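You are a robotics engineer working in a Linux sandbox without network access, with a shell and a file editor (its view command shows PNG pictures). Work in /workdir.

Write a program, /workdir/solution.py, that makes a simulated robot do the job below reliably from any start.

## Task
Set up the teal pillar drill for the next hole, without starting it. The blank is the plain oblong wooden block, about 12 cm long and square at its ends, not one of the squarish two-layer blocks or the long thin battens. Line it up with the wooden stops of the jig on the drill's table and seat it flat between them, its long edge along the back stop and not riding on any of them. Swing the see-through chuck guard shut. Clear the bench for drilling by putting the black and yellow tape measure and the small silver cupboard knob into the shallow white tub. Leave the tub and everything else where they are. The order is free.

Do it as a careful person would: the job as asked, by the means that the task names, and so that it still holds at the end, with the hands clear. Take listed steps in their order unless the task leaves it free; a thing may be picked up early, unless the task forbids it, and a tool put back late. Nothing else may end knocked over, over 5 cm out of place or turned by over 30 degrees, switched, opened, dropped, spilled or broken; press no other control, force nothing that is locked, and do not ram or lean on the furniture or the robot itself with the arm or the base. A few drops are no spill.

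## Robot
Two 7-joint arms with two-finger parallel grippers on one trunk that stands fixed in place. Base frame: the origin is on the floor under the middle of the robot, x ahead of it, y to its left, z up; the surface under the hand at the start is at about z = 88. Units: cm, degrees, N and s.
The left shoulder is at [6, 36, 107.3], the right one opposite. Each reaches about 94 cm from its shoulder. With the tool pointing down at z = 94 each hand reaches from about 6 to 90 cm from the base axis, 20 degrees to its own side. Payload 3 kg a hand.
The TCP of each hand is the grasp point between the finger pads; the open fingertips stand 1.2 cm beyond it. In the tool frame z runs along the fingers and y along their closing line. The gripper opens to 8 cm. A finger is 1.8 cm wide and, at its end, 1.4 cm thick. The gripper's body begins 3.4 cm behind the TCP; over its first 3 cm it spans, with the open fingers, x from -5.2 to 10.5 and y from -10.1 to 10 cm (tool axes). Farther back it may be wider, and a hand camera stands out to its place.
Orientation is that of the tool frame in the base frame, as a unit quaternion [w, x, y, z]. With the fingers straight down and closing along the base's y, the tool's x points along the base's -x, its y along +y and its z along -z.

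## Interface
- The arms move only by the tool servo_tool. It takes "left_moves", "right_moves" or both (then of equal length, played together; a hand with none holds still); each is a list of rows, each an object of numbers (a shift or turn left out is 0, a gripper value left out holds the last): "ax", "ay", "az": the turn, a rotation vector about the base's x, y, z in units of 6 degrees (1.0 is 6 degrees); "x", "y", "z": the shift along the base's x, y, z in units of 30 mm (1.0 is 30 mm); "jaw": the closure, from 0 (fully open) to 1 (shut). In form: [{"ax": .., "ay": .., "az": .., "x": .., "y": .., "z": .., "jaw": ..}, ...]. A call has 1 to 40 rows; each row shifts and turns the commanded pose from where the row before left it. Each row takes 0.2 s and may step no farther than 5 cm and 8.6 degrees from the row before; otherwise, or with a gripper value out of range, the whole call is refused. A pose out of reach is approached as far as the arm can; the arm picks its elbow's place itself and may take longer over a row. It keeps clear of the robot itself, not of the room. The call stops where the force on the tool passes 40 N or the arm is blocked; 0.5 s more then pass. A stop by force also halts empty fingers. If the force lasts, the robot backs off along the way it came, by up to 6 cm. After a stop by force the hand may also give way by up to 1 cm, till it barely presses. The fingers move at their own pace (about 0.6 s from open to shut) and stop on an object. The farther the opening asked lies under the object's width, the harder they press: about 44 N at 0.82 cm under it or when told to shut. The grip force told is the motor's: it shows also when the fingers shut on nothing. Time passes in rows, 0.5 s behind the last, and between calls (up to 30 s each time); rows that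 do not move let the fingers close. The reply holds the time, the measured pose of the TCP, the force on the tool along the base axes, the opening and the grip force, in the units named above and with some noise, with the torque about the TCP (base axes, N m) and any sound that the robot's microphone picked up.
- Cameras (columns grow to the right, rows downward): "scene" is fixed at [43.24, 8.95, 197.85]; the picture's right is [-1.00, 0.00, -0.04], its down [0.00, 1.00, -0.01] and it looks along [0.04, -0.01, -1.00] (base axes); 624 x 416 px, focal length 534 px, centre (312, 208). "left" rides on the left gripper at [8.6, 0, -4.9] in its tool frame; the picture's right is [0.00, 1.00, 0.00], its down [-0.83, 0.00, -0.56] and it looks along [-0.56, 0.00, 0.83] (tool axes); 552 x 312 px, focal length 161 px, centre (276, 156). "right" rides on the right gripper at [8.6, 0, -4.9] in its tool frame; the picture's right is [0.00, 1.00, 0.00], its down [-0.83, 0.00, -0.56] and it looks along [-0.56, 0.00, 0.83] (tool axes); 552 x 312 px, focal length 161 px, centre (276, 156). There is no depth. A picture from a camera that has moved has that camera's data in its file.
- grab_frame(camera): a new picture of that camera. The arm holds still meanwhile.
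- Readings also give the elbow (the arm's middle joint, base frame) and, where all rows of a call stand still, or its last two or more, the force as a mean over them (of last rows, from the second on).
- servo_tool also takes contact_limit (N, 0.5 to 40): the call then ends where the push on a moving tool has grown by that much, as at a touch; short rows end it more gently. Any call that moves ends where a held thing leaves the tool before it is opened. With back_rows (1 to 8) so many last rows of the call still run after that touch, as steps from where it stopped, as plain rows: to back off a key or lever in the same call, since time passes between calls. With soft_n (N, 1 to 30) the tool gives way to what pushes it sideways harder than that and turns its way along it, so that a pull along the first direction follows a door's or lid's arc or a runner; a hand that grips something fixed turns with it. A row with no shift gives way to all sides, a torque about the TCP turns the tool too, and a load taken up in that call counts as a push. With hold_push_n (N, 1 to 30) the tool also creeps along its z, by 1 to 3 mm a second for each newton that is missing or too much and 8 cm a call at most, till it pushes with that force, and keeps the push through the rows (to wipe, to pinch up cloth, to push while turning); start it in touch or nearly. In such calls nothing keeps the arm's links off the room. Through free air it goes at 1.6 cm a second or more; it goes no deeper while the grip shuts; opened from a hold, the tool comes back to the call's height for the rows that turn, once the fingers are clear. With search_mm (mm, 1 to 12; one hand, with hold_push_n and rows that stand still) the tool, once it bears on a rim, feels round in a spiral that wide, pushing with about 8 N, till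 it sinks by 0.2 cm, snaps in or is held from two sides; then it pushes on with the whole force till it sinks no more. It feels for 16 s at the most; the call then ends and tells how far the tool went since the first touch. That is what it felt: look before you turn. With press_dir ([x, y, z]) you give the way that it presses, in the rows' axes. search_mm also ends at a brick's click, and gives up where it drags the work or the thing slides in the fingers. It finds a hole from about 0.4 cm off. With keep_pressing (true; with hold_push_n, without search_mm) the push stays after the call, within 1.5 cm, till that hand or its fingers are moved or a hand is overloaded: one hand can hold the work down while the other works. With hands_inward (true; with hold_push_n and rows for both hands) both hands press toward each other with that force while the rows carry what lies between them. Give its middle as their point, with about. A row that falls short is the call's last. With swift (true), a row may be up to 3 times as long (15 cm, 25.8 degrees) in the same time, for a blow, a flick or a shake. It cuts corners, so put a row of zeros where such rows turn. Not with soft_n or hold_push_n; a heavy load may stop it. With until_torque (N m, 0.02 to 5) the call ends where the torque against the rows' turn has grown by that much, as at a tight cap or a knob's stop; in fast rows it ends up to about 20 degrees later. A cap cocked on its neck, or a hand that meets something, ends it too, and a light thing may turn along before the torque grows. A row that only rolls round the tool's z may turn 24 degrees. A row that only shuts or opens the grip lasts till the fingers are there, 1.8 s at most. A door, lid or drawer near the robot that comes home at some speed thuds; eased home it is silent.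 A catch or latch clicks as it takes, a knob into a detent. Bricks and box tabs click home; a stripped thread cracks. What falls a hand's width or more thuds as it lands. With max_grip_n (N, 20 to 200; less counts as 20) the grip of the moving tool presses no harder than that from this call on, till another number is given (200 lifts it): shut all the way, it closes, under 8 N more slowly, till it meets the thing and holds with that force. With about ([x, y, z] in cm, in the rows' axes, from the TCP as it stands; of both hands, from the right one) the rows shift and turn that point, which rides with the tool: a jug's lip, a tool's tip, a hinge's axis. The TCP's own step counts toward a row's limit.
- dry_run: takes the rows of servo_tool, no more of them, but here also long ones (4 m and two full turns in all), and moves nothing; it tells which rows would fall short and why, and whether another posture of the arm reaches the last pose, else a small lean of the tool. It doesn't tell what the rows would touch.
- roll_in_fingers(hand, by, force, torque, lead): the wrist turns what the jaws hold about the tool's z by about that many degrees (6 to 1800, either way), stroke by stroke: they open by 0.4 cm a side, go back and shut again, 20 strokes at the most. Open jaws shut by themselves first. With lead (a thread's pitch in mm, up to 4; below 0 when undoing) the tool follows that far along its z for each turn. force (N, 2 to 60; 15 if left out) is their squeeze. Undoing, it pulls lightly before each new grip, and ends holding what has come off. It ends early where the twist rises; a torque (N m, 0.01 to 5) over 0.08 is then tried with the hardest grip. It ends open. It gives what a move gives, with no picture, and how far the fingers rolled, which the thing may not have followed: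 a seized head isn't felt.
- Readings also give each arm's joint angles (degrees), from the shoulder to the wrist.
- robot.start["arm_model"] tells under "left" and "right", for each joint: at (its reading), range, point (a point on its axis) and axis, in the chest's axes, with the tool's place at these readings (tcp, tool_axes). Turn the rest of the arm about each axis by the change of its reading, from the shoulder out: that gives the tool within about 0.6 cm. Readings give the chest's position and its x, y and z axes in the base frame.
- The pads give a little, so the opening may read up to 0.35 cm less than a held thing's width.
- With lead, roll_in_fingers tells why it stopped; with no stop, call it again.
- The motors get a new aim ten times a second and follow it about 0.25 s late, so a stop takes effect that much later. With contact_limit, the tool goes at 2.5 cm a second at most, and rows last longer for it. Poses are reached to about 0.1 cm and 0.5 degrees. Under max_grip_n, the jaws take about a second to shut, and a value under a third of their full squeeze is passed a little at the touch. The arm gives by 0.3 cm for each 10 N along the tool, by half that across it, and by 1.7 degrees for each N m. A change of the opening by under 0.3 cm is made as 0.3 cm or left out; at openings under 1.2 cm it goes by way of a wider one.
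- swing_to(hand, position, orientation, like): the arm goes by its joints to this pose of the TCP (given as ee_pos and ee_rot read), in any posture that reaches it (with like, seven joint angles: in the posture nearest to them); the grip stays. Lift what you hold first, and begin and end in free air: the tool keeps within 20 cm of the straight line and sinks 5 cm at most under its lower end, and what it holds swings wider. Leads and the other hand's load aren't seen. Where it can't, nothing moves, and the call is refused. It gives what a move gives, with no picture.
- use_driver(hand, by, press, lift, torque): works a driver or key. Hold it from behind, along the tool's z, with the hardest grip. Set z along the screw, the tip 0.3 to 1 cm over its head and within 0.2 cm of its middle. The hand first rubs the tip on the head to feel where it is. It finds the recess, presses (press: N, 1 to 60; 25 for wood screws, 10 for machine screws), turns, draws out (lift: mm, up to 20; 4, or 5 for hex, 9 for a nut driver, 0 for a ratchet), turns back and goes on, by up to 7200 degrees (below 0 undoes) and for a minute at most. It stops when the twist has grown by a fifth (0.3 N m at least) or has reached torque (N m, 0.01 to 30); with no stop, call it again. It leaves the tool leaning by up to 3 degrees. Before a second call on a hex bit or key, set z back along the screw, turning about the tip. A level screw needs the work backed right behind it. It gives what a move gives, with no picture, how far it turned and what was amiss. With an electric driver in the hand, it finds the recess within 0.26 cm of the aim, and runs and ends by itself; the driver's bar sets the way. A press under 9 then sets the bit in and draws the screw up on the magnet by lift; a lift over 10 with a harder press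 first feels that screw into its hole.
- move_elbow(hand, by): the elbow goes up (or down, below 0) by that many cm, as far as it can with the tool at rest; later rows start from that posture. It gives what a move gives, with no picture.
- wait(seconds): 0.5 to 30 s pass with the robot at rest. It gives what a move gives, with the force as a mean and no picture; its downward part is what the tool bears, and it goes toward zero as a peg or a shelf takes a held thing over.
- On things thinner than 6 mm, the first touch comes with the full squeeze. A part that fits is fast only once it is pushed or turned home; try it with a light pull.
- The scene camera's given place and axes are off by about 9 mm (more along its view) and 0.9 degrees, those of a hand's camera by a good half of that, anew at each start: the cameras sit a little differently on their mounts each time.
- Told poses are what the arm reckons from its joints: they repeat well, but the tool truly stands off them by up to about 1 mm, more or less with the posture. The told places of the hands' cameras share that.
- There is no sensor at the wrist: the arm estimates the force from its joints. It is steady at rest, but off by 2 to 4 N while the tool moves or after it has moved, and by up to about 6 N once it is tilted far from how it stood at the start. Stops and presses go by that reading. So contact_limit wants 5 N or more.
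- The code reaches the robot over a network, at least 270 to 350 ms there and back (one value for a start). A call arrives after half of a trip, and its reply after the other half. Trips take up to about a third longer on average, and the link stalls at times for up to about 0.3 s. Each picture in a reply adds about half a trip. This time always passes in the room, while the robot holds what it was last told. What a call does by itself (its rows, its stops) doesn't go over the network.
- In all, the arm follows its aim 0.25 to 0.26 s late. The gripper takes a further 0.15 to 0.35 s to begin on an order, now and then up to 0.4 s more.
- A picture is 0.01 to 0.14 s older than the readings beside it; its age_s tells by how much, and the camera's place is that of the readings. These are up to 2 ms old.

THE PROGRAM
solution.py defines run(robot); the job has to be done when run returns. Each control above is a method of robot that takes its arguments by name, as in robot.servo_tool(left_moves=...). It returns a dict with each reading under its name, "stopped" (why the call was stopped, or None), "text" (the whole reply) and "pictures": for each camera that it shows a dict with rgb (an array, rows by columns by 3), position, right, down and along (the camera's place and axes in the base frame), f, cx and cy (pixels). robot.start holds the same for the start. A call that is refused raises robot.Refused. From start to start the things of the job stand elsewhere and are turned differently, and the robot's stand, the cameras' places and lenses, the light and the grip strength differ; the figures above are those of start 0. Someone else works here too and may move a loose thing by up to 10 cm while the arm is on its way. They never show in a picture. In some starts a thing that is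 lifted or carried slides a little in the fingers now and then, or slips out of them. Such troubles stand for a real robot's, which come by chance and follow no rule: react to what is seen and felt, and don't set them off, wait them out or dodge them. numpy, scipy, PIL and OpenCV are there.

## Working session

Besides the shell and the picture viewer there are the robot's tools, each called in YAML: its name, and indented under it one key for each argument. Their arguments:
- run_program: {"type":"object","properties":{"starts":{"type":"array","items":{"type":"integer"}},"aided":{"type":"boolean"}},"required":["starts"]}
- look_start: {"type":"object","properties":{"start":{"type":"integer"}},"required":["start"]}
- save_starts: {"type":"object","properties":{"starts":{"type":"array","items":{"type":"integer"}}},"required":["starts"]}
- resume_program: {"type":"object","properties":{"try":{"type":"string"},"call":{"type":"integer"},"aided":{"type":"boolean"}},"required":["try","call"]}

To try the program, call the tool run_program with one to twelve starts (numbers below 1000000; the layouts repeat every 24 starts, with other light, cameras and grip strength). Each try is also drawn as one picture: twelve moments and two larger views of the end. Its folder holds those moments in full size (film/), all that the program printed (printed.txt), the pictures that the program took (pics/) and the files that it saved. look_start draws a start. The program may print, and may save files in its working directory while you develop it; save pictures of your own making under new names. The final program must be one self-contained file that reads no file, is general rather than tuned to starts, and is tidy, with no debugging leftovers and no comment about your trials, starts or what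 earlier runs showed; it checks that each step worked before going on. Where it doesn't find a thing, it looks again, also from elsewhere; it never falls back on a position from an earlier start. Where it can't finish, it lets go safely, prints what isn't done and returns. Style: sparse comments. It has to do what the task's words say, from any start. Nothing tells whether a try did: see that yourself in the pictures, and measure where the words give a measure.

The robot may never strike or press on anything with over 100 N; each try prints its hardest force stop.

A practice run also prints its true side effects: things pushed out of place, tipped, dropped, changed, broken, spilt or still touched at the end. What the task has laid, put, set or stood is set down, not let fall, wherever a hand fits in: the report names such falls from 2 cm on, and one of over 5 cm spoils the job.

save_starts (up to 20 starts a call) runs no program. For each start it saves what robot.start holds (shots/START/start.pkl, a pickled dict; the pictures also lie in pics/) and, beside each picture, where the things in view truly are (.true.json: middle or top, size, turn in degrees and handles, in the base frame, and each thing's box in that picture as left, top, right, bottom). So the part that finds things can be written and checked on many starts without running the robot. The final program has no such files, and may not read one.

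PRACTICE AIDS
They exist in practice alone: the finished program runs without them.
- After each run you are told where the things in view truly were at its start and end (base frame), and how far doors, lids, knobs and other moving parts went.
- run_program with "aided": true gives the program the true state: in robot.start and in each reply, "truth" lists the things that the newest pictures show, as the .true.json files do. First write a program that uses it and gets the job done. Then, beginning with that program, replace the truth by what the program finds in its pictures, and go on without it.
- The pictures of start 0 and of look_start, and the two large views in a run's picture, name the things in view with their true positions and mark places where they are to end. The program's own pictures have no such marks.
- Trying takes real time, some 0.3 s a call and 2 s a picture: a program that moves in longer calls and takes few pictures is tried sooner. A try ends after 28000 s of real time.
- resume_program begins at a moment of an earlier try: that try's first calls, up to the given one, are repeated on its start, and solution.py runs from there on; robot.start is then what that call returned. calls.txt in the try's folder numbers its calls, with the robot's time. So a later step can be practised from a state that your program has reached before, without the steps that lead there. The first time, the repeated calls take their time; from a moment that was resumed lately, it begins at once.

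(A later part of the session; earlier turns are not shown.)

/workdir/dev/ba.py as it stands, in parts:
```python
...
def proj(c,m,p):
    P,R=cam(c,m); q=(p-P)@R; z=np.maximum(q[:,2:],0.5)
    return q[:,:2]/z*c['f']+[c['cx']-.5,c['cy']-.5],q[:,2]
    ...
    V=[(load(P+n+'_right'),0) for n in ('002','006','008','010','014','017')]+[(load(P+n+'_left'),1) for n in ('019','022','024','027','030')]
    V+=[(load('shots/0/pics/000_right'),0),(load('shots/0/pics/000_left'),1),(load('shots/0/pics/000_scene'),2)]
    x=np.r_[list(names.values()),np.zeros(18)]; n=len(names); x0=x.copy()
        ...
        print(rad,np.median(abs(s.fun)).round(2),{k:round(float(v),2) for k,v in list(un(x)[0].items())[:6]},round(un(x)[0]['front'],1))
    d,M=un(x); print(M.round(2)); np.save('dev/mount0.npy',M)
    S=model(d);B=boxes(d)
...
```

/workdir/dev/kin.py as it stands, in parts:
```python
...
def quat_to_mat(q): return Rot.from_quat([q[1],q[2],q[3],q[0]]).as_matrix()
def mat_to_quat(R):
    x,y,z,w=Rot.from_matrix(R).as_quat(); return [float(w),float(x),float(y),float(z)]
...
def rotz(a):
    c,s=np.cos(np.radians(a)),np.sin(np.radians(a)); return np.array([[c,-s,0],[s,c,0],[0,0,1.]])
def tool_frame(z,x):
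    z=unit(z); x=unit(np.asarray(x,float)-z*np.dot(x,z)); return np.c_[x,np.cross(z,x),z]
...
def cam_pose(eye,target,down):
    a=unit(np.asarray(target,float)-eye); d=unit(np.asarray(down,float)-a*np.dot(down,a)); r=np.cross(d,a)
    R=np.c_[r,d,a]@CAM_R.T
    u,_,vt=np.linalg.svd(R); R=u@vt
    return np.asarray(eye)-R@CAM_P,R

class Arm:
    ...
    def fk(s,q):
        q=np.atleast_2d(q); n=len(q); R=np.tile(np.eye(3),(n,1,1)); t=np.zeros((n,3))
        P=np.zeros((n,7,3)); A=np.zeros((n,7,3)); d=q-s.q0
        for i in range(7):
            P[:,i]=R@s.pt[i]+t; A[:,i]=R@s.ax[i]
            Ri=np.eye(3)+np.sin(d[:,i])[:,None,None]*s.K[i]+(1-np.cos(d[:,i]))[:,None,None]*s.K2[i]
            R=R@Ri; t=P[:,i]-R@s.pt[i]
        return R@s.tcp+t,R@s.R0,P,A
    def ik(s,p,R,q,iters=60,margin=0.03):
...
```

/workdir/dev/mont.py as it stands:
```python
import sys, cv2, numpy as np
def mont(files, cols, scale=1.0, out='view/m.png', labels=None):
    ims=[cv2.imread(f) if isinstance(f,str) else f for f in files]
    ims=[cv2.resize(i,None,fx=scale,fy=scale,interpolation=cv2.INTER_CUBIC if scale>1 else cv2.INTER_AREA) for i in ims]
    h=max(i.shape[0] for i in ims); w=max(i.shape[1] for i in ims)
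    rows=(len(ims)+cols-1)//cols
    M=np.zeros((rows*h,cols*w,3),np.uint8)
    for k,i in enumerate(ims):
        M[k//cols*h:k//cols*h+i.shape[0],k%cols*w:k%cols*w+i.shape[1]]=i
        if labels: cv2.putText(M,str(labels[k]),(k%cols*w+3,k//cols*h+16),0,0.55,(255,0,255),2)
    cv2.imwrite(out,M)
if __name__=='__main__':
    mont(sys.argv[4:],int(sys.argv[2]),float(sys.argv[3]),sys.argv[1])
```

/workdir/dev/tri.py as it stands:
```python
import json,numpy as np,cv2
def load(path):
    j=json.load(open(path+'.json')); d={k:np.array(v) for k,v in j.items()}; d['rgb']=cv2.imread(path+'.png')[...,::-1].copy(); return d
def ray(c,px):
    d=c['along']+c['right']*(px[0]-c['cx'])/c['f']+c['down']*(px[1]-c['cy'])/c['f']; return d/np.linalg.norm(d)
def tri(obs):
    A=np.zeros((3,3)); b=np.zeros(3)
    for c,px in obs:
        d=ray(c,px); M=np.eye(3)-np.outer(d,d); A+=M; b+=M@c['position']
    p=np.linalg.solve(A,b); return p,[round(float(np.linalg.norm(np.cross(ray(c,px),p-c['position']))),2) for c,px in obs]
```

View /workdir/view/a.png

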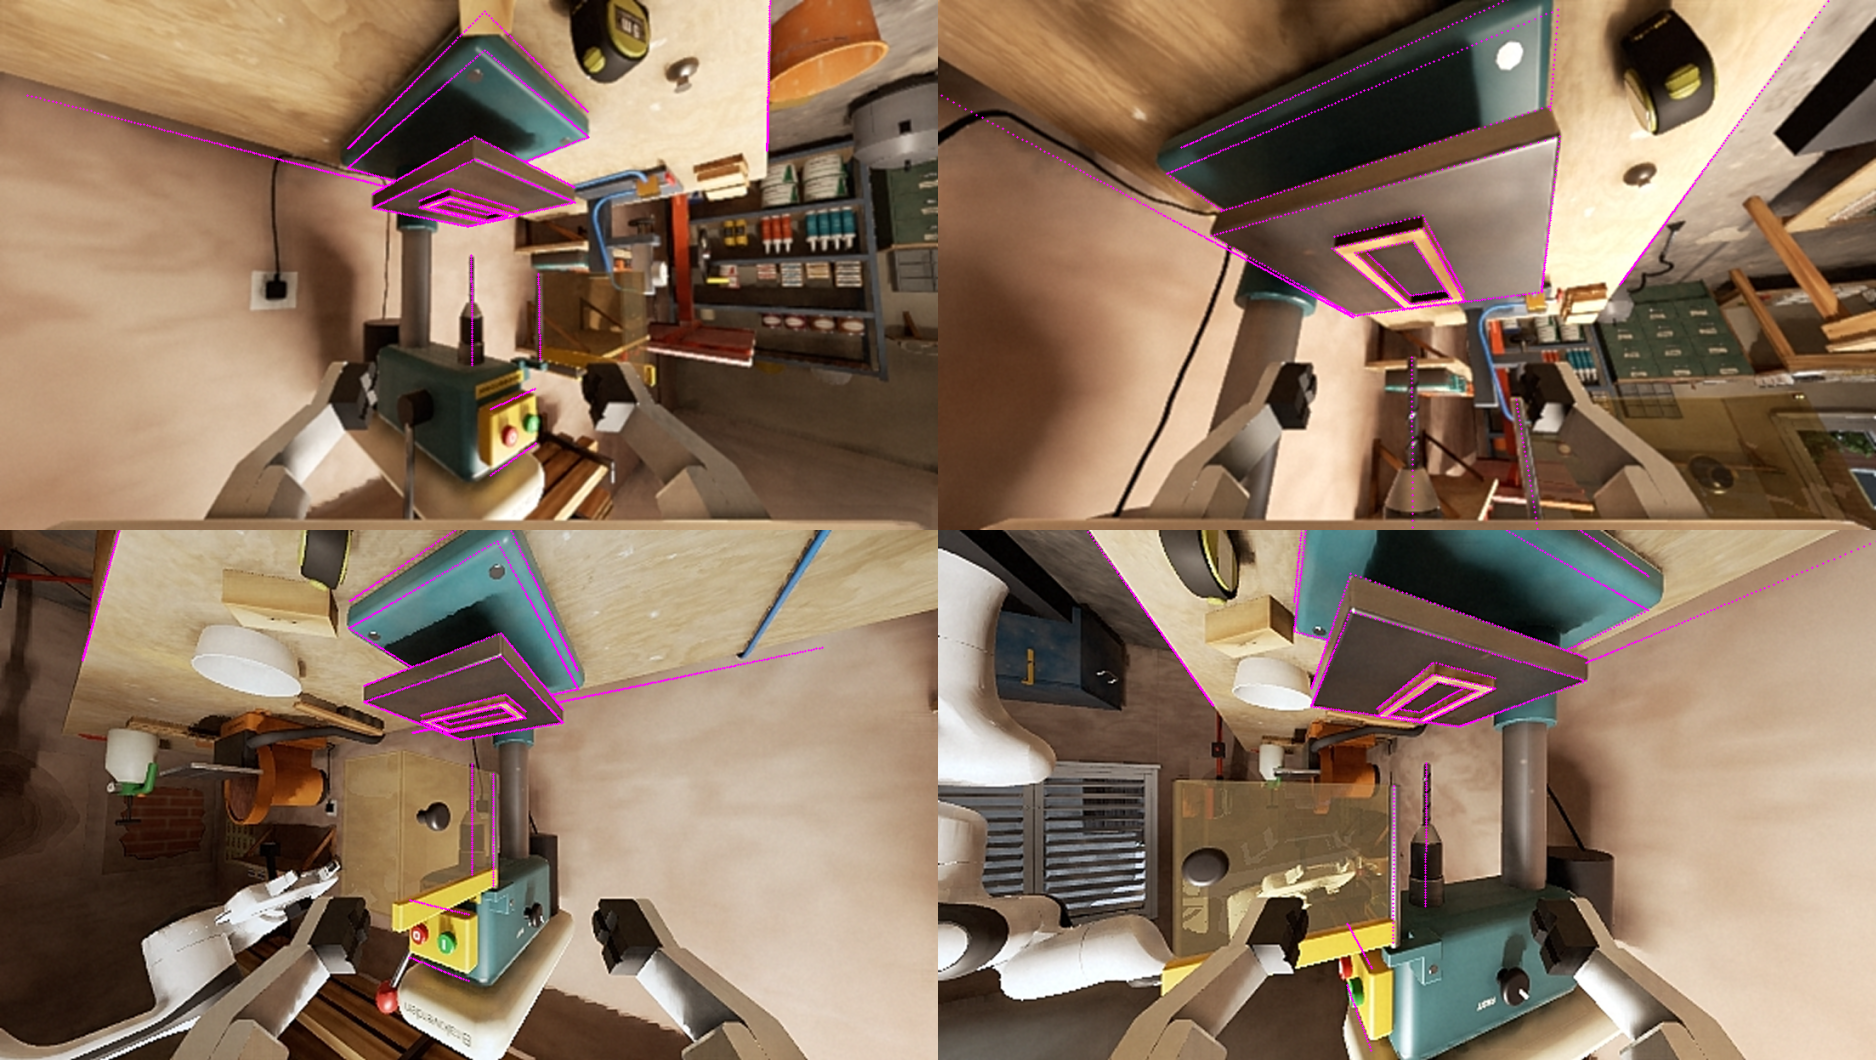

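View /workdir/view/b.png

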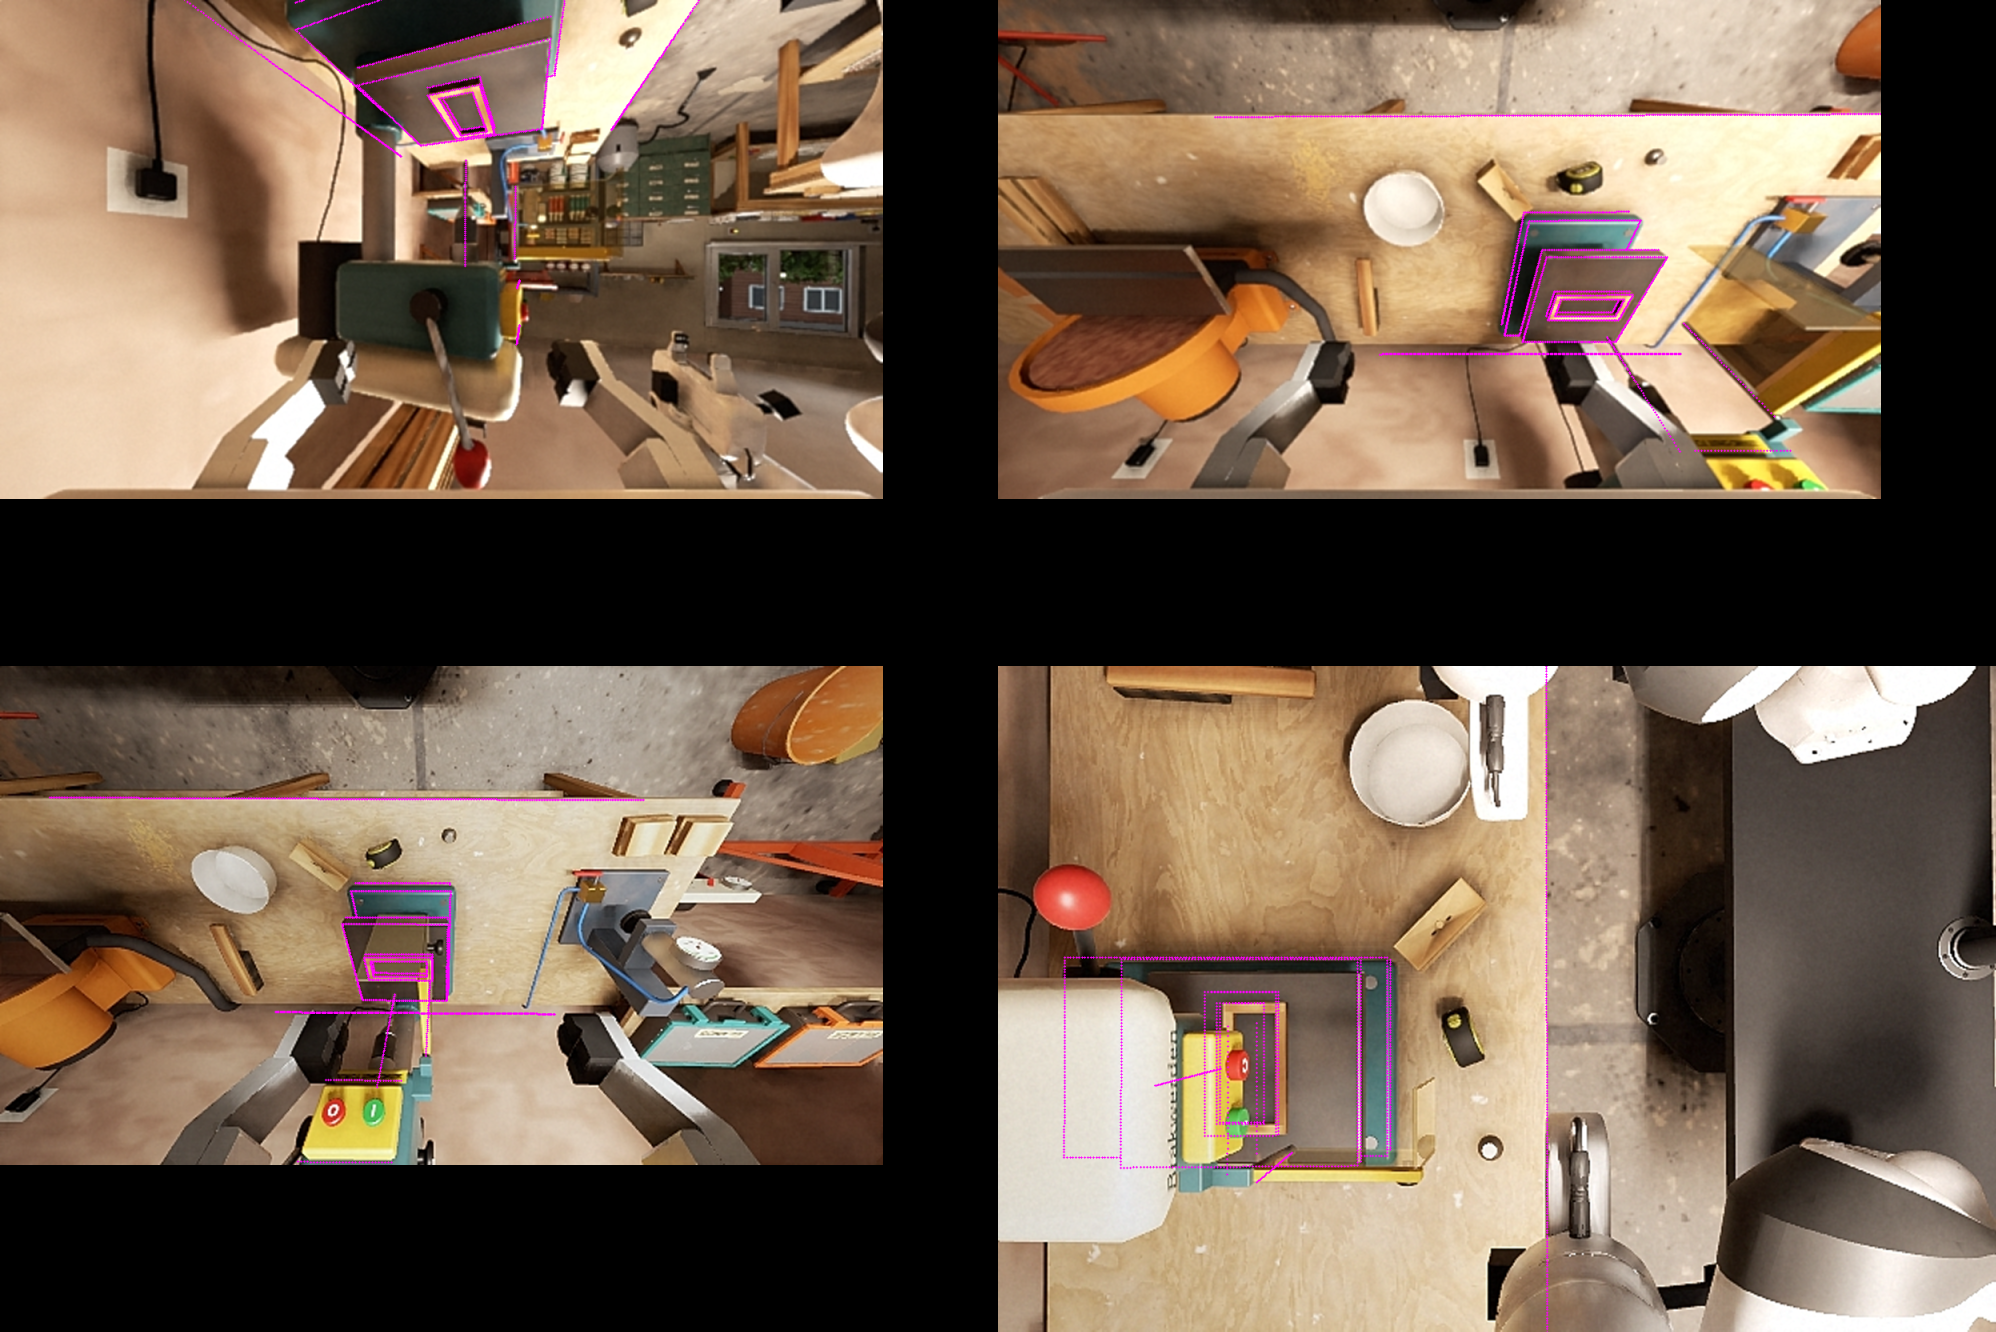

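```bash
cd /workdir; cat > dev/common.py <<'E'
class Dev:
    def __init__(s,robot): s.r=robot; s.last=robot.start
    def pose(s,side): return np.array(s.last[side+'_ee_pos']),quat_to_mat(s.last[side+'_ee_rot'])
    def go(s,side,p,R,jaw=None,step=3.5,**kw):
        p0,R0=s.pose(side)
        d=np.array(p)-p0; w=np.degrees(Rot.from_matrix(R@R0.T).as_rotvec())
        n=int(min(40,max(2,np.ceil(np.linalg.norm(d)/step),np.ceil(np.linalg.norm(w)/7))))
        row=dict(zip(('x','y','z','ax','ay','az'),map(float,np.r_[d/3/n,w/6/n])))
        if jaw is not None: row['jaw']=jaw
        s.last=last=s.r.servo_tool(**{side+'_moves':[row]*n},**kw)
        print(side,np.round(p,2),'->',last[side+'_ee_pos'],round(np.degrees(Rot.from_matrix(R@quat_to_mat(last[side+'_ee_rot']).T).magnitude()),2),last['stopped'],last['t'],'F',last[side+'_ft_force'],'M',last[side+'_moment'],'w',last[side+'_grip_width'],last[side+'_joint angles'])
        return last
    def shot(s,c): return s.r.grab_frame(camera=c)
E
cat > dev/explore2.py <<'E'
def run(robot):
    d=Dev(robot); D=tool_frame([0,0,-1],[-1,0,0])
    d.go('right',[42,-12,112],D)
    d.go('left',*cam_pose(np.array([42,18,122.]),[42,-12,120],[0,0,1])); d.shot('left')
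    d.go('left',*cam_pose(np.array([42,14,116.]),[42,-12,118],[0,0,1])); d.shot('left')
    for a in (45,90,135,180):
        d.go('right',[42,-12,112],rotz(a*.8 if a<180 else 140)@D if a>90 else rotz(a)@D); d.shot('left')
    d.go('right',[42,-12,112],D,jaw=0.45)
    for a in (-45,-90,-135,-180):
        d.go('right',[42,-12,112],rotz(a)@D); d.shot('left')
    d.go('left',*cam_pose(np.array([42,20,128.]),[42,-12,132],[0,0,1])); d.shot('left')
    d.go('right',[42,-12,112],rotz(-90)@D); d.shot('left')
    d.go('right',[42,-12,112],D); d.shot('left')
E
cat dev/kin.py dev/common.py dev/explore2.py > solution.py
```

```text
(no output)
```

run_program:
  starts: [0]

```text
start 0: the program ran to its end; ended at 45 s after 28 calls; force stops 0; side effects: none; picture: runs/004_start0/film.png
truly, at the start (base frame, cm): fixing block middle [56.3, -2.2, 90.2], turned 45.0 degrees; drill jig top [76.0, 15.0, 102.0], turned -90.0 degrees; chuck guard middle [60.0, 21.6, 120.4], turned to 90.0 degrees (shut 0.0, open 100.0); tape measure middle [53.6, 11.9, 91.3], turned -70.0 degrees; shallow white tub middle [59.6, -22.1, 90.8], turned -9.0 degrees; cupboard knob middle [50.3, 26.1, 89.3], turned 32.0 degrees; drill start button middle [66.9, 17.2, 133.2], slid to -0.0 (shut 0.0, open 0.4); drill stop button middle [66.9, 12.8, 133.2], slid to -0.0 (shut 0.0, open 0.4); drill feed lever middle [76.2, 4.7, 138.2], turned to -0.0 degrees (shut 0.0, open 95.0); drill quill middle [76.0, 15.0, 128.3], slid to -0.0 (shut 0.0, open 6.5); drill chuck middle [76.0, 15.0, 120.4], turned to 0.0 degrees (shut 0.0, open 360.0); drill speed dial middle [82.0, 22.7, 133.5], turned to 0.0 degrees (shut 0.0, open 90.0)
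truly, at the end (base frame, cm): fixing block middle [56.3, -2.2, 90.2], turned 45.0 degrees; drill jig top [76.0, 15.0, 102.0], turned -90.0 degrees; chuck guard middle [60.0, 21.6, 120.4], turned to 90.0 degrees (shut 0.0, open 100.0); tape measure middle [53.6, 11.9, 91.3], turned -70.0 degrees; shallow white tub middle [59.6, -22.1, 90.8], turned -9.0 degrees; cupboard knob middle [50.3, 26.1, 89.3], turned 32.0 degrees; drill stop button middle [66.9, 12.8, 133.2], slid to -0.0 (shut 0.0, open 0.4); drill start button middle [66.9, 17.2, 133.2], slid to -0.0 (shut 0.0, open 0.4); drill feed lever middle [76.2, 4.7, 138.2], turned to -0.0 degrees (shut 0.0, open 95.0)
truly, parts that move: chuck guard turns from 0 (shut) to 100 (open) degrees: 90 at the start, 90 to 90 on the way, 90 at the end; drill start button slides from 0 (shut) to 4 (open) mm: -0 at the start, -0 to -0 on the way, -0 at the end; drill stop button slides from 0 (shut) to 4 (open) mm: -0 at the start, -0 to -0 on the way, -0 at the end; drill feed lever turns from 0 (shut) to 95 (open) degrees: -0 at the start, -0 to -0 on the way, -0 at the end; drill quill slides from 0 (shut) to 65 (open) mm: -0 at the start, -0 to -0 on the way, -0 at the end; drill chuck turns from 0 (shut) to 360 (open) degrees: 0 at the start, 0 to 0 on the way, 0 at the end; drill speed dial turns from 0 (shut) to 90 (open) degrees: 0 at the start, 0 to 0 on the way, 0 at the end
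right [ 42 -12 112] -> [41.91, -11.94, 111.99] 0.0 None 2.1 F [-0.9, -0.7, 0.6] M [0.09, -0.17, 0.09] w 8.0 [16.1, -23.0, 15.8, 134.4, 6.6, 68.0, 28.2]
left [ 42.     8.84 125.75] -> [42.02, 8.89, 125.73] 0.46 None 6.0 F [0.6, 1.6, 0.0] M [0.08, -0.06, -0.15] w 8.0 [48.2, -35.8, -20.0, 136.8, 39.9, 55.3, -78.1]
left [ 42.     5.47 121.02] -> [42.02, 5.48, 121.06] 0.21 None 7.9 F [3.2, 0.1, -1.3] M [0.04, 0.13, -0.52] w 8.0 [55.6, -33.3, -23.7, 142.8, 55.0, 45.2, -91.0]
right [ 42 -12 112] -> [42.08, -12.0, 112.01] 0.21 None 10.9 F [0.8, -1.4, -0.3] M [0.11, 0.21, 0.05] w 8.0 [23.0, -22.2, 9.6, 134.2, 3.8, 67.8, -14.7]
right [ 42 -12 112] -> [41.94, -11.95, 112.0] 0.3 None 13.8 F [0.2, 0.1, -0.6] M [0.02, 0.08, 0.03] w 8.0 [29.7, -22.1, 3.7, 134.4, 1.3, 67.7, -57.2]
right [ 42 -12 112] -> [41.98, -12.05, 112.01] 0.26 None 15.8 F [-0.8, -0.5, 0.2] M [0.06, 0.05, -0.04] w 8.0 [32.4, -22.2, 1.1, 134.5, 0.6, 67.4, -74.8]
right [ 42 -12 112] -> [42.05, -11.99, 111.98] 0.21 None 18.3 F [-1.2, -0.6, -1.0] M [0.11, -0.18, 0.02] w 8.0 [37.1, -21.9, -3.0, 134.2, -1.4, 67.7, -105.1]
right [ 42 -12 112] -> [42.04, -11.96, 111.95] 0.36 None 23.9 F [1.0, 0.2, 1.4] M [-0.05, 0.12, -0.04] w 4.41 [15.5, -23.0, 16.2, 134.4, 7.0, 67.7, 27.8]
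right [ 42 -12 112] -> [41.96, -12.03, 112.1] 0.23 None 26.3 F [0.3, -1.1, 0.5] M [0.08, 0.15, 0.04] w 4.41 [8.0, -24.0, 22.9, 134.0, 9.6, 68.7, 70.6]
right [ 42 -12 112] -> [42.09, -12.03, 112.05] 0.36 None 29.3 F [0.1, -1.7, -0.9] M [0.19, 0.02, 0.01] w 4.41 [0.2, -25.3, 29.5, 133.7, 13.0, 69.5, 112.6]
right [ 42 -12 112] -> [41.98, -12.0, 111.87] 0.68 None 32.2 F [-1.7, -1.6, -1.4] M [0.28, -0.13, 0.04] w 4.41 [-59.9, -78.2, 58.3, 128.5, 60.1, 105.5, 118.4]
right [ 42 -12 112] -> [41.99, -12.05, 112.0] 37.09 None 34.3 F [-0.6, -0.8, -0.8] M [0.18, -0.08, 0.12] w 4.41 [-75.2, -98.8, 50.5, 126.3, 71.7, 126.3, 118.5]
left [ 42.    11.72 133.42] -> [41.91, 11.67, 133.46] 0.26 None 36.6 F [2.7, 0.3, -2.1] M [-0.01, -0.07, -0.53] w 8.0 [49.5, -40.3, -24.4, 132.1, 45.7, 60.3, -78.5]
right [ 42 -12 112] -> [41.97, -11.98, 111.96] 0.3 None 39.8 F [-0.5, -0.3, 0.4] M [0.0, 0.09, 0.07] w 4.41 [-60.7, -78.6, 58.1, 128.1, 60.5, 106.7, 73.7]
right [ 42 -12 112] -> [41.98, -11.99, 112.03] 0.34 None 43.9 F [-0.7, -1.1, 0.4] M [0.11, -0.05, 0.09] w 4.41 [-50.1, -63.3, 59.6, 130.0, 50.6, 92.8, -8.7]
```

```bash
cd /workdir; ls runs/004_start0/pics/*left.png; python3 - <<'E'
import sys,glob; sys.path.insert(0,'dev')
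from ba import *
M=np.load('dev/mount0.npy')
fs=sorted(glob.glob('runs/004_start0/pics/*left.png'))[1:]
def ortho(f,sc=24):
    c=load(f[:-4]); xs=np.arange(-16,16,1/sc); zs=np.arange(140,108,-1/sc)
    X,Z=np.meshgrid(xs,zs); p=np.c_[X.ravel()+42,np.full(X.size,-12.),Z.ravel()]
    px=proj(c,M[1],p)[0].astype(np.float32).reshape(*X.shape,2)
    im=cv2.remap(c['rgb'][...,::-1].copy(),px,None,cv2.INTER_CUBIC)
    for k in range(-15,16,5): cv2.line(im,((k+16)*sc,0),((k+16)*sc,im.shape[0]),(0,255,0),1); cv2.putText(im,str(k),((k+16)*sc,20),0,.6,(0,255,255),2)
    for k in range(0,30,5): y=(28-k)*sc; cv2.line(im,(0,y),(im.shape[1],y),(0,255,0),1); cv2.putText(im,str(k),(0,y),0,.6,(0,255,255),2)
    return im
mont([ortho(fs[i]) for i in (1,3,7,12)],2,1,'view/a.png')
E
```

```text
runs/004_start0/pics/000_left.png
runs/004_start0/pics/004_left.png
runs/004_start0/pics/006_left.png
runs/004_start0/pics/008_left.png
runs/004_start0/pics/011_left.png
runs/004_start0/pics/013_left.png
runs/004_start0/pics/016_left.png
runs/004_start0/pics/020_left.png
runs/004_start0/pics/023_left.png
runs/004_start0/pics/025_left.png
runs/004_start0/pics/028_left.png
runs/004_start0/pics/030_left.png
runs/004_start0/pics/033_left.png
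runs/004_start0/pics/035_left.png
```

View /workdir/view/a.png

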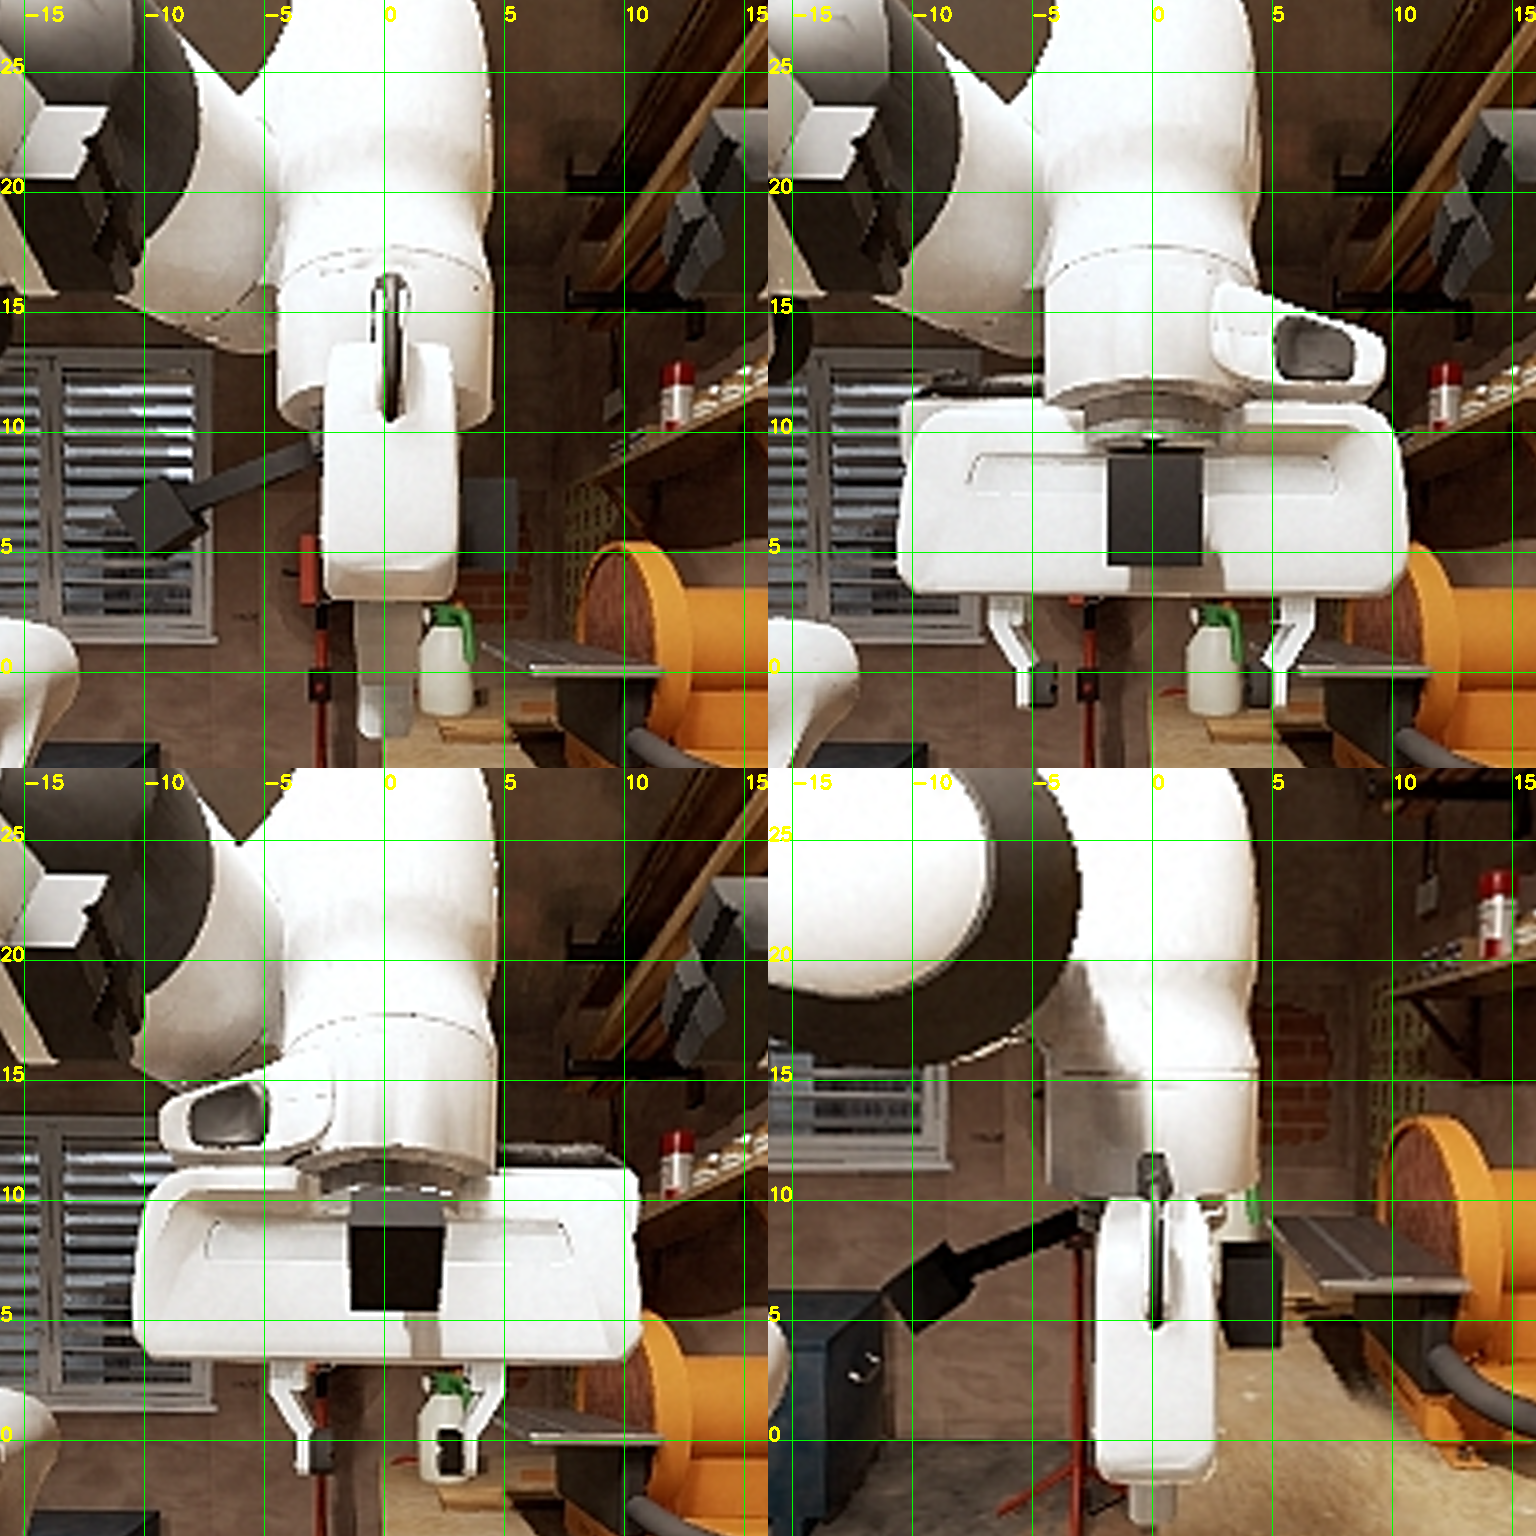

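```bash
cd /workdir
python3 - <<'E'
import sys,glob,json; sys.path.insert(0,'dev')
from ba import *
M=np.load('dev/mount0.npy')
def top(c,m,z=88,sc=6):
    us=np.arange(45,-40,-1/sc); vs=np.arange(100,-120,-1/sc)
    V,U=np.meshgrid(vs,us); p=np.c_[U.ravel()+76,V.ravel()+15,np.full(U.size,z)]
    px=proj(c,m,p)[0].astype(np.float32).reshape(*U.shape,2)
    im=cv2.remap(c['rgb'][...,::-1].copy(),px,None,cv2.INTER_CUBIC)
    for k in range(-100,101,20): x=(100-k)*sc; cv2.line(im,(x,0),(x,im.shape[0]),(0,255,0),1); cv2.putText(im,str(k),(x,20),0,.6,(0,255,255),2)
    for k in range(-20,41,20): y=(45-k)*sc; cv2.line(im,(0,y),(im.shape[1],y),(0,255,0),1); cv2.putText(im,str(k),(0,y),0,.6,(0,255,255),2)
    return im
mont([top(load('shots/0/pics/000_left'),M[1]),top(load('shots/0/pics/000_right'),M[0])],1,1,'view/a.png')
for i in range(24):
    T={t['name']:t for t in json.load(open(f'shots/{i}/pics/000_scene.true.json'))['things']}
    j=T['drill jig']; a=np.radians(j['yaw']+90); R=np.array([[np.cos(a),-np.sin(a)],[np.sin(a),np.cos(a)]])
    f=lambda p:((np.array(p[:2])-j['top'][:2])@R).round().astype(int).tolist()
    print(i,'L',f([6,36]),'R',f([6,-36]),*[(n[:4],f(T[n]['centre']),int((T[n]['yaw']-j['yaw']-90+90)%180-90)) for n in ('fixing block','tape measure','cupboard knob','shallow white tub')])
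E
```

```text
0 L [-70, 21] R [-70, -51] ('fixi', [-20, -17], 45) ('tape', [-22, -3], -70) ('cupb', [-26, 11], 32) ('shal', [-16, -37], -9)
1 L [-75, 26] R [-75, -46] ('fixi', [-4, -26], -80) ('tape', [-24, -10], 23) ('cupb', [-26, 6], 66) ('shal', [-22, -38], -7)
2 L [-61, 1] R [-112, -50] ('fixi', [-14, -23], -30) ('tape', [-20, -6], -23) ('cupb', [-24, 1], 39) ('shal', [-9, -37], 5)
3 L [-102, -20] R [-51, -71] ('fixi', [-27, -20], 34) ('tape', [-25, -10], 48) ('cupb', [-31, 1], 45) ('shal', [6, -33], -6)
4 L [-75, 21] R [-75, -51] ('fixi', [-1, -23], 66) ('tape', [-22, -2], 67) ('cupb', [-28, 8], 84) ('shal', [-18, -39], 88)
5 L [-75, 21] R [-75, -51] ('fixi', [-1, -28], 14) ('tape', [-23, -9], -40) ('cupb', [-30, -6], -15) ('shal', [-20, -50], -82)
6 L [-80, 21] R [-80, -51] ('fixi', [-5, -24], 83) ('tape', [-20, -3], 23) ('cupb', [-28, 5], 61) ('shal', [-15, -42], 0)
7 L [-70, 21] R [-70, -51] ('fixi', [-9, -24], 27) ('tape', [-19, -5], -20) ('cupb', [-23, 4], -30) ('shal', [-16, -42], 58)
8 L [-70, 21] R [-70, -51] ('fixi', [1, -23], -59) ('tape', [-24, 1], 89) ('cupb', [-30, 7], -72) ('shal', [-22, -34], -1)
9 L [-112, 20] R [-61, -31] ('fixi', [-7, -23], -53) ('tape', [-22, -12], -7) ('cupb', [-28, -2], -34) ('shal', [-8, -40], 11)
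10 L [-70, 21] R [-70, -51] ('fixi', [-9, -19], 23) ('tape', [-23, -14], -44) ('cupb', [-25, -3], -50) ('shal', [1, -38], 70)
11 L [-97, -25] R [-46, -76] ('fixi', [1, -21], 46) ('tape', [-19, -12], 85) ('cupb', [-30, -10], 58) ('shal', [3, -37], 78)
12 L [-80, 21] R [-80, -51] ('fixi', [-30, -28], 81) ('tape', [-23, -5], 22) ('cupb', [-29, 3], 14) ('shal', [-16, -35], 74)
13 L [-75, 21] R [-75, -51] ('fixi', [-12, -28], -90) ('tape', [-24, -17], 7) ('cupb', [-29, -12], 79) ('shal', [-21, -54], -25)
14 L [-56, 6] R [-107, -45] ('fixi', [-6, -21], 77) ('tape', [-24, -8], -29) ('cupb', [-29, 6], -85) ('shal', [-19, -38], 11)
15 L [-75, 16] R [-75, -56] ('fixi', [1, -25], -26) ('tape', [-23, -14], 72) ('cupb', [-29, -6], -58) ('shal', [-17, -50], -74)
16 L [-75, 16] R [-75, -56] ('fixi', [-20, -10], 10) ('tape', [-25, -3], -7) ('cupb', [-30, 5], -79) ('shal', [-22, -39], -35)
17 L [-80, 21] R [-80, -51] ('fixi', [-2, -30], 83) ('tape', [-21, -2], 0) ('cupb', [-23, 3], 6) ('shal', [-20, -44], -84)
18 L [-85, 16] R [-85, -56] ('fixi', [0, -20], -9) ('tape', [-22, -7], -74) ('cupb', [-24, 3], -53) ('shal', [-16, -46], -66)
19 L [-75, 16] R [-75, -56] ('fixi', [-10, -28], -49) ('tape', [-22, -10], -10) ('cupb', [-24, 4], 25) ('shal', [-17, -46], -38)
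20 L [-70, 31] R [-70, -41] ('fixi', [-25, -25], 21) ('tape', [-25, -10], 85) ('cupb', [-29, 2], -24) ('shal', [-6, -36], -44)
21 L [-80, 21] R [-80, -51] ('fixi', [-20, -22], 21) ('tape', [-21, -6], 0) ('cupb', [-28, -3], 2) ('shal', [-5, -36], -5)
22 L [-102, -20] R [-51, -71] ('fixi', [-2, -21], 29) ('tape', [-23, -1], -68) ('cupb', [-31, 6], -82) ('shal', [-14, -39], 1)
23 L [-80, 21] R [-80, -51] ('fixi', [-29, -29], 67) ('tape', [-17, -16], -29) ('cupb', [-23, -2], 16) ('shal', [1, -35], 30)
```

View /workdir/view/a.png

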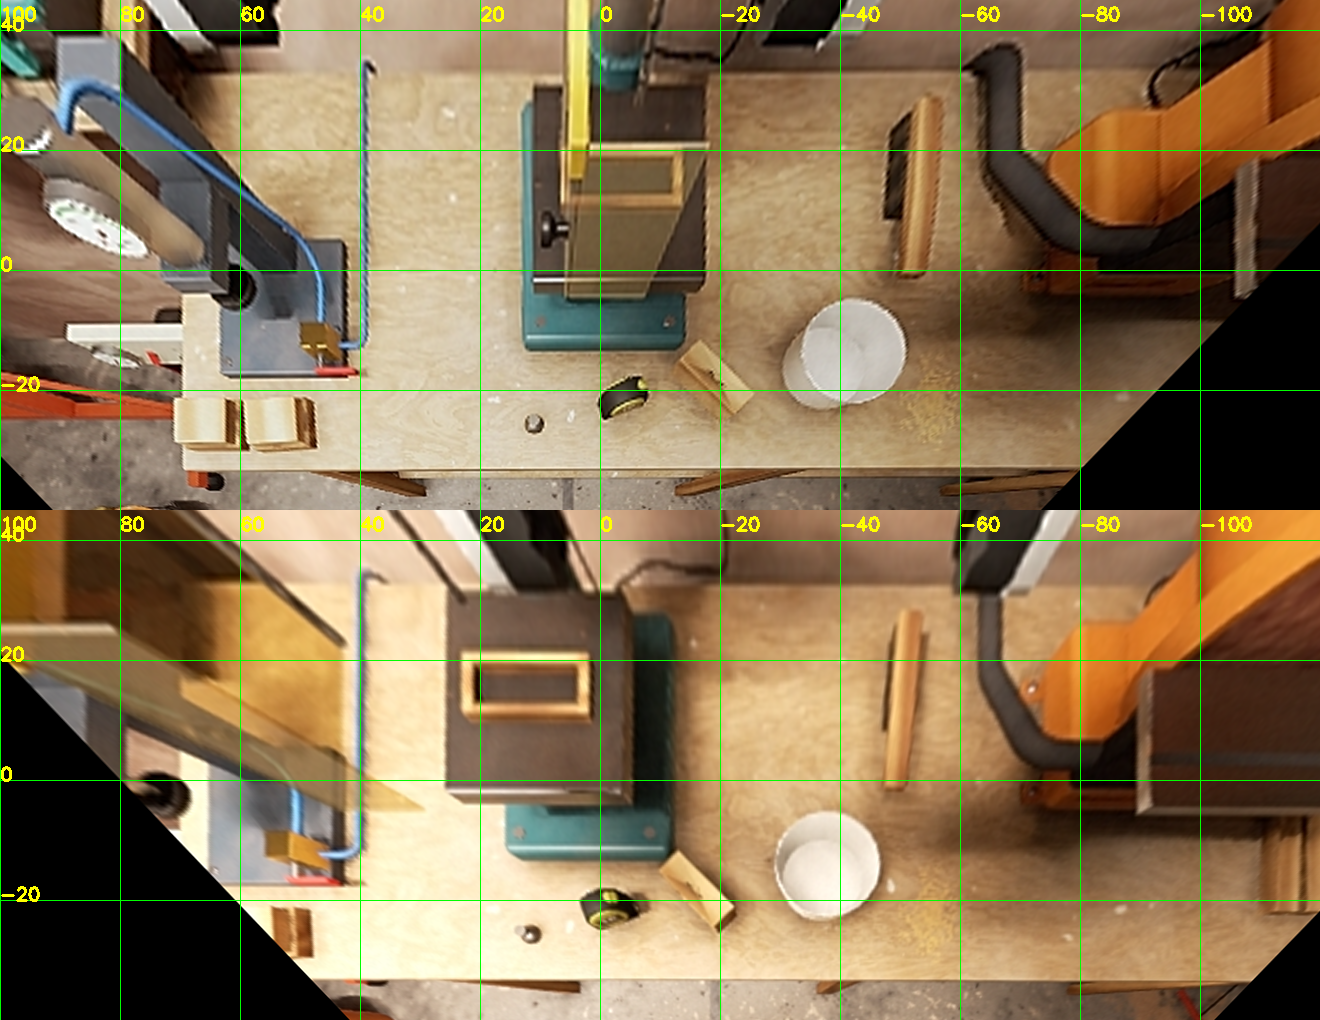

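```bash
cd /workdir; cat > dev/explore3.py <<'E'
def run(robot):
    d=Dev(robot); A={s:Arm(robot.start,s) for s in ('left','right')}
    def swing(side,q):
        p,R,_,_=A[side].fk(np.radians(q))
        try:
            t=d.last['t']; d.last=r=robot.swing_to(hand=side,position=p[0].round(2).tolist(),orientation=mat_to_quat(R[0]),like=[float(x) for x in q])
            print('swing',side,np.round(q),'->',r[side+'_joint angles'],p[0].round(2),r[side+'_ee_pos'],round(r['t']-t,1),r['stopped'],[k for k in r if k not in robot.start])
        except robot.Refused as e: print('refused',np.round(q),p[0].round(1),e)
    q=np.array(robot.start['right_joint angles'])
    swing('right',q+[3,0,0,0,0,0,0])
    swing('right',q+[-20,0,20,0,0,0,0])
    swing('right',[-60,-50,0,140,0,60,0])
    swing('right',[-60,-50,0,140,0,60,-170])
    swing('right',[20,-30,0,130,0,70,20])
    D=tool_frame([0,0,-1],[-1,0,0])
    for p in ([60,-22,104],[62,-22,100],[72,-10,96],[72,-6,93],[72,-10,104]):
        qq,e=A['right'].ik(np.array(p,float),D,np.radians(d.last['right_joint angles'])); swing('right',np.degrees(qq[0]))
    R=tool_frame([0,.866,-.5],[0,0,1])
    d.go('right',[70,-10,115],D)
    qq,e=A['right'].ik(np.array([70,-5,112.]),R,np.radians([[30,30,0,90,90,90,60],[30,30,0,90,-90,90,-100],[30,30,0,90,90,90,-100]])); print(e); swing('right',np.degrees(qq[e.argmin()]))
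    for x in (80,83,84,85,86,87,88,90):
        d.go('right',[x,-5,112],R); p,R1=d.pose('right'); F=p-20.7*R1[:,2]-[6,-36,107.3]; al=F@R1[:,2]; print('   wrist dist',np.hypot(al,np.sqrt(F@F-al*al)-8.8).round(2))
    d.go('right',[70,-15,115],R)
    swing('right',[20,-30,0,130,0,70,20])
    H=np.array([68.7,22.5,0])
    def gp(phi,r=9.5,off=1.0,z=120):
        a=np.radians(phi); return H+r*np.array([-np.sin(a),-np.cos(a),0])+off*np.array([-np.cos(a),np.sin(a),0])+[0,0,z]
    def gR(az): return rotz(az)@tool_frame([1,0,-.2],[0,0,-1])
    d.go('left',[45,35,130],gR(-30),jaw=1)
    d.go('left',gp(90,off=5),gR(-60))
    for phi in (90,80,70,60,45,30,20,10,5,2,0,-2,-4,-6):
        d.go('left',gp(phi),gR(-60+(90-phi)*.5),contact_limit=15); r=d.shot('scene')
        print('  guard',[t['now'] for t in r['truth'] if t['name']=='chuck guard'],[k for k in d.last if 'sound' in k or 'heard' in k], [l for l in d.last['text'].split('\n') if not l.startswith(('left','right','chest','t:'))])
    d.go('left',gp(0,off=8),gR(-15)); r=d.shot('left'); print('  guard',[t['now'] for t in r['truth'] if t['name']=='chuck guard'])
E
cat dev/kin.py dev/common.py dev/explore3.py > solution.py
```

```text
(no output)
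```

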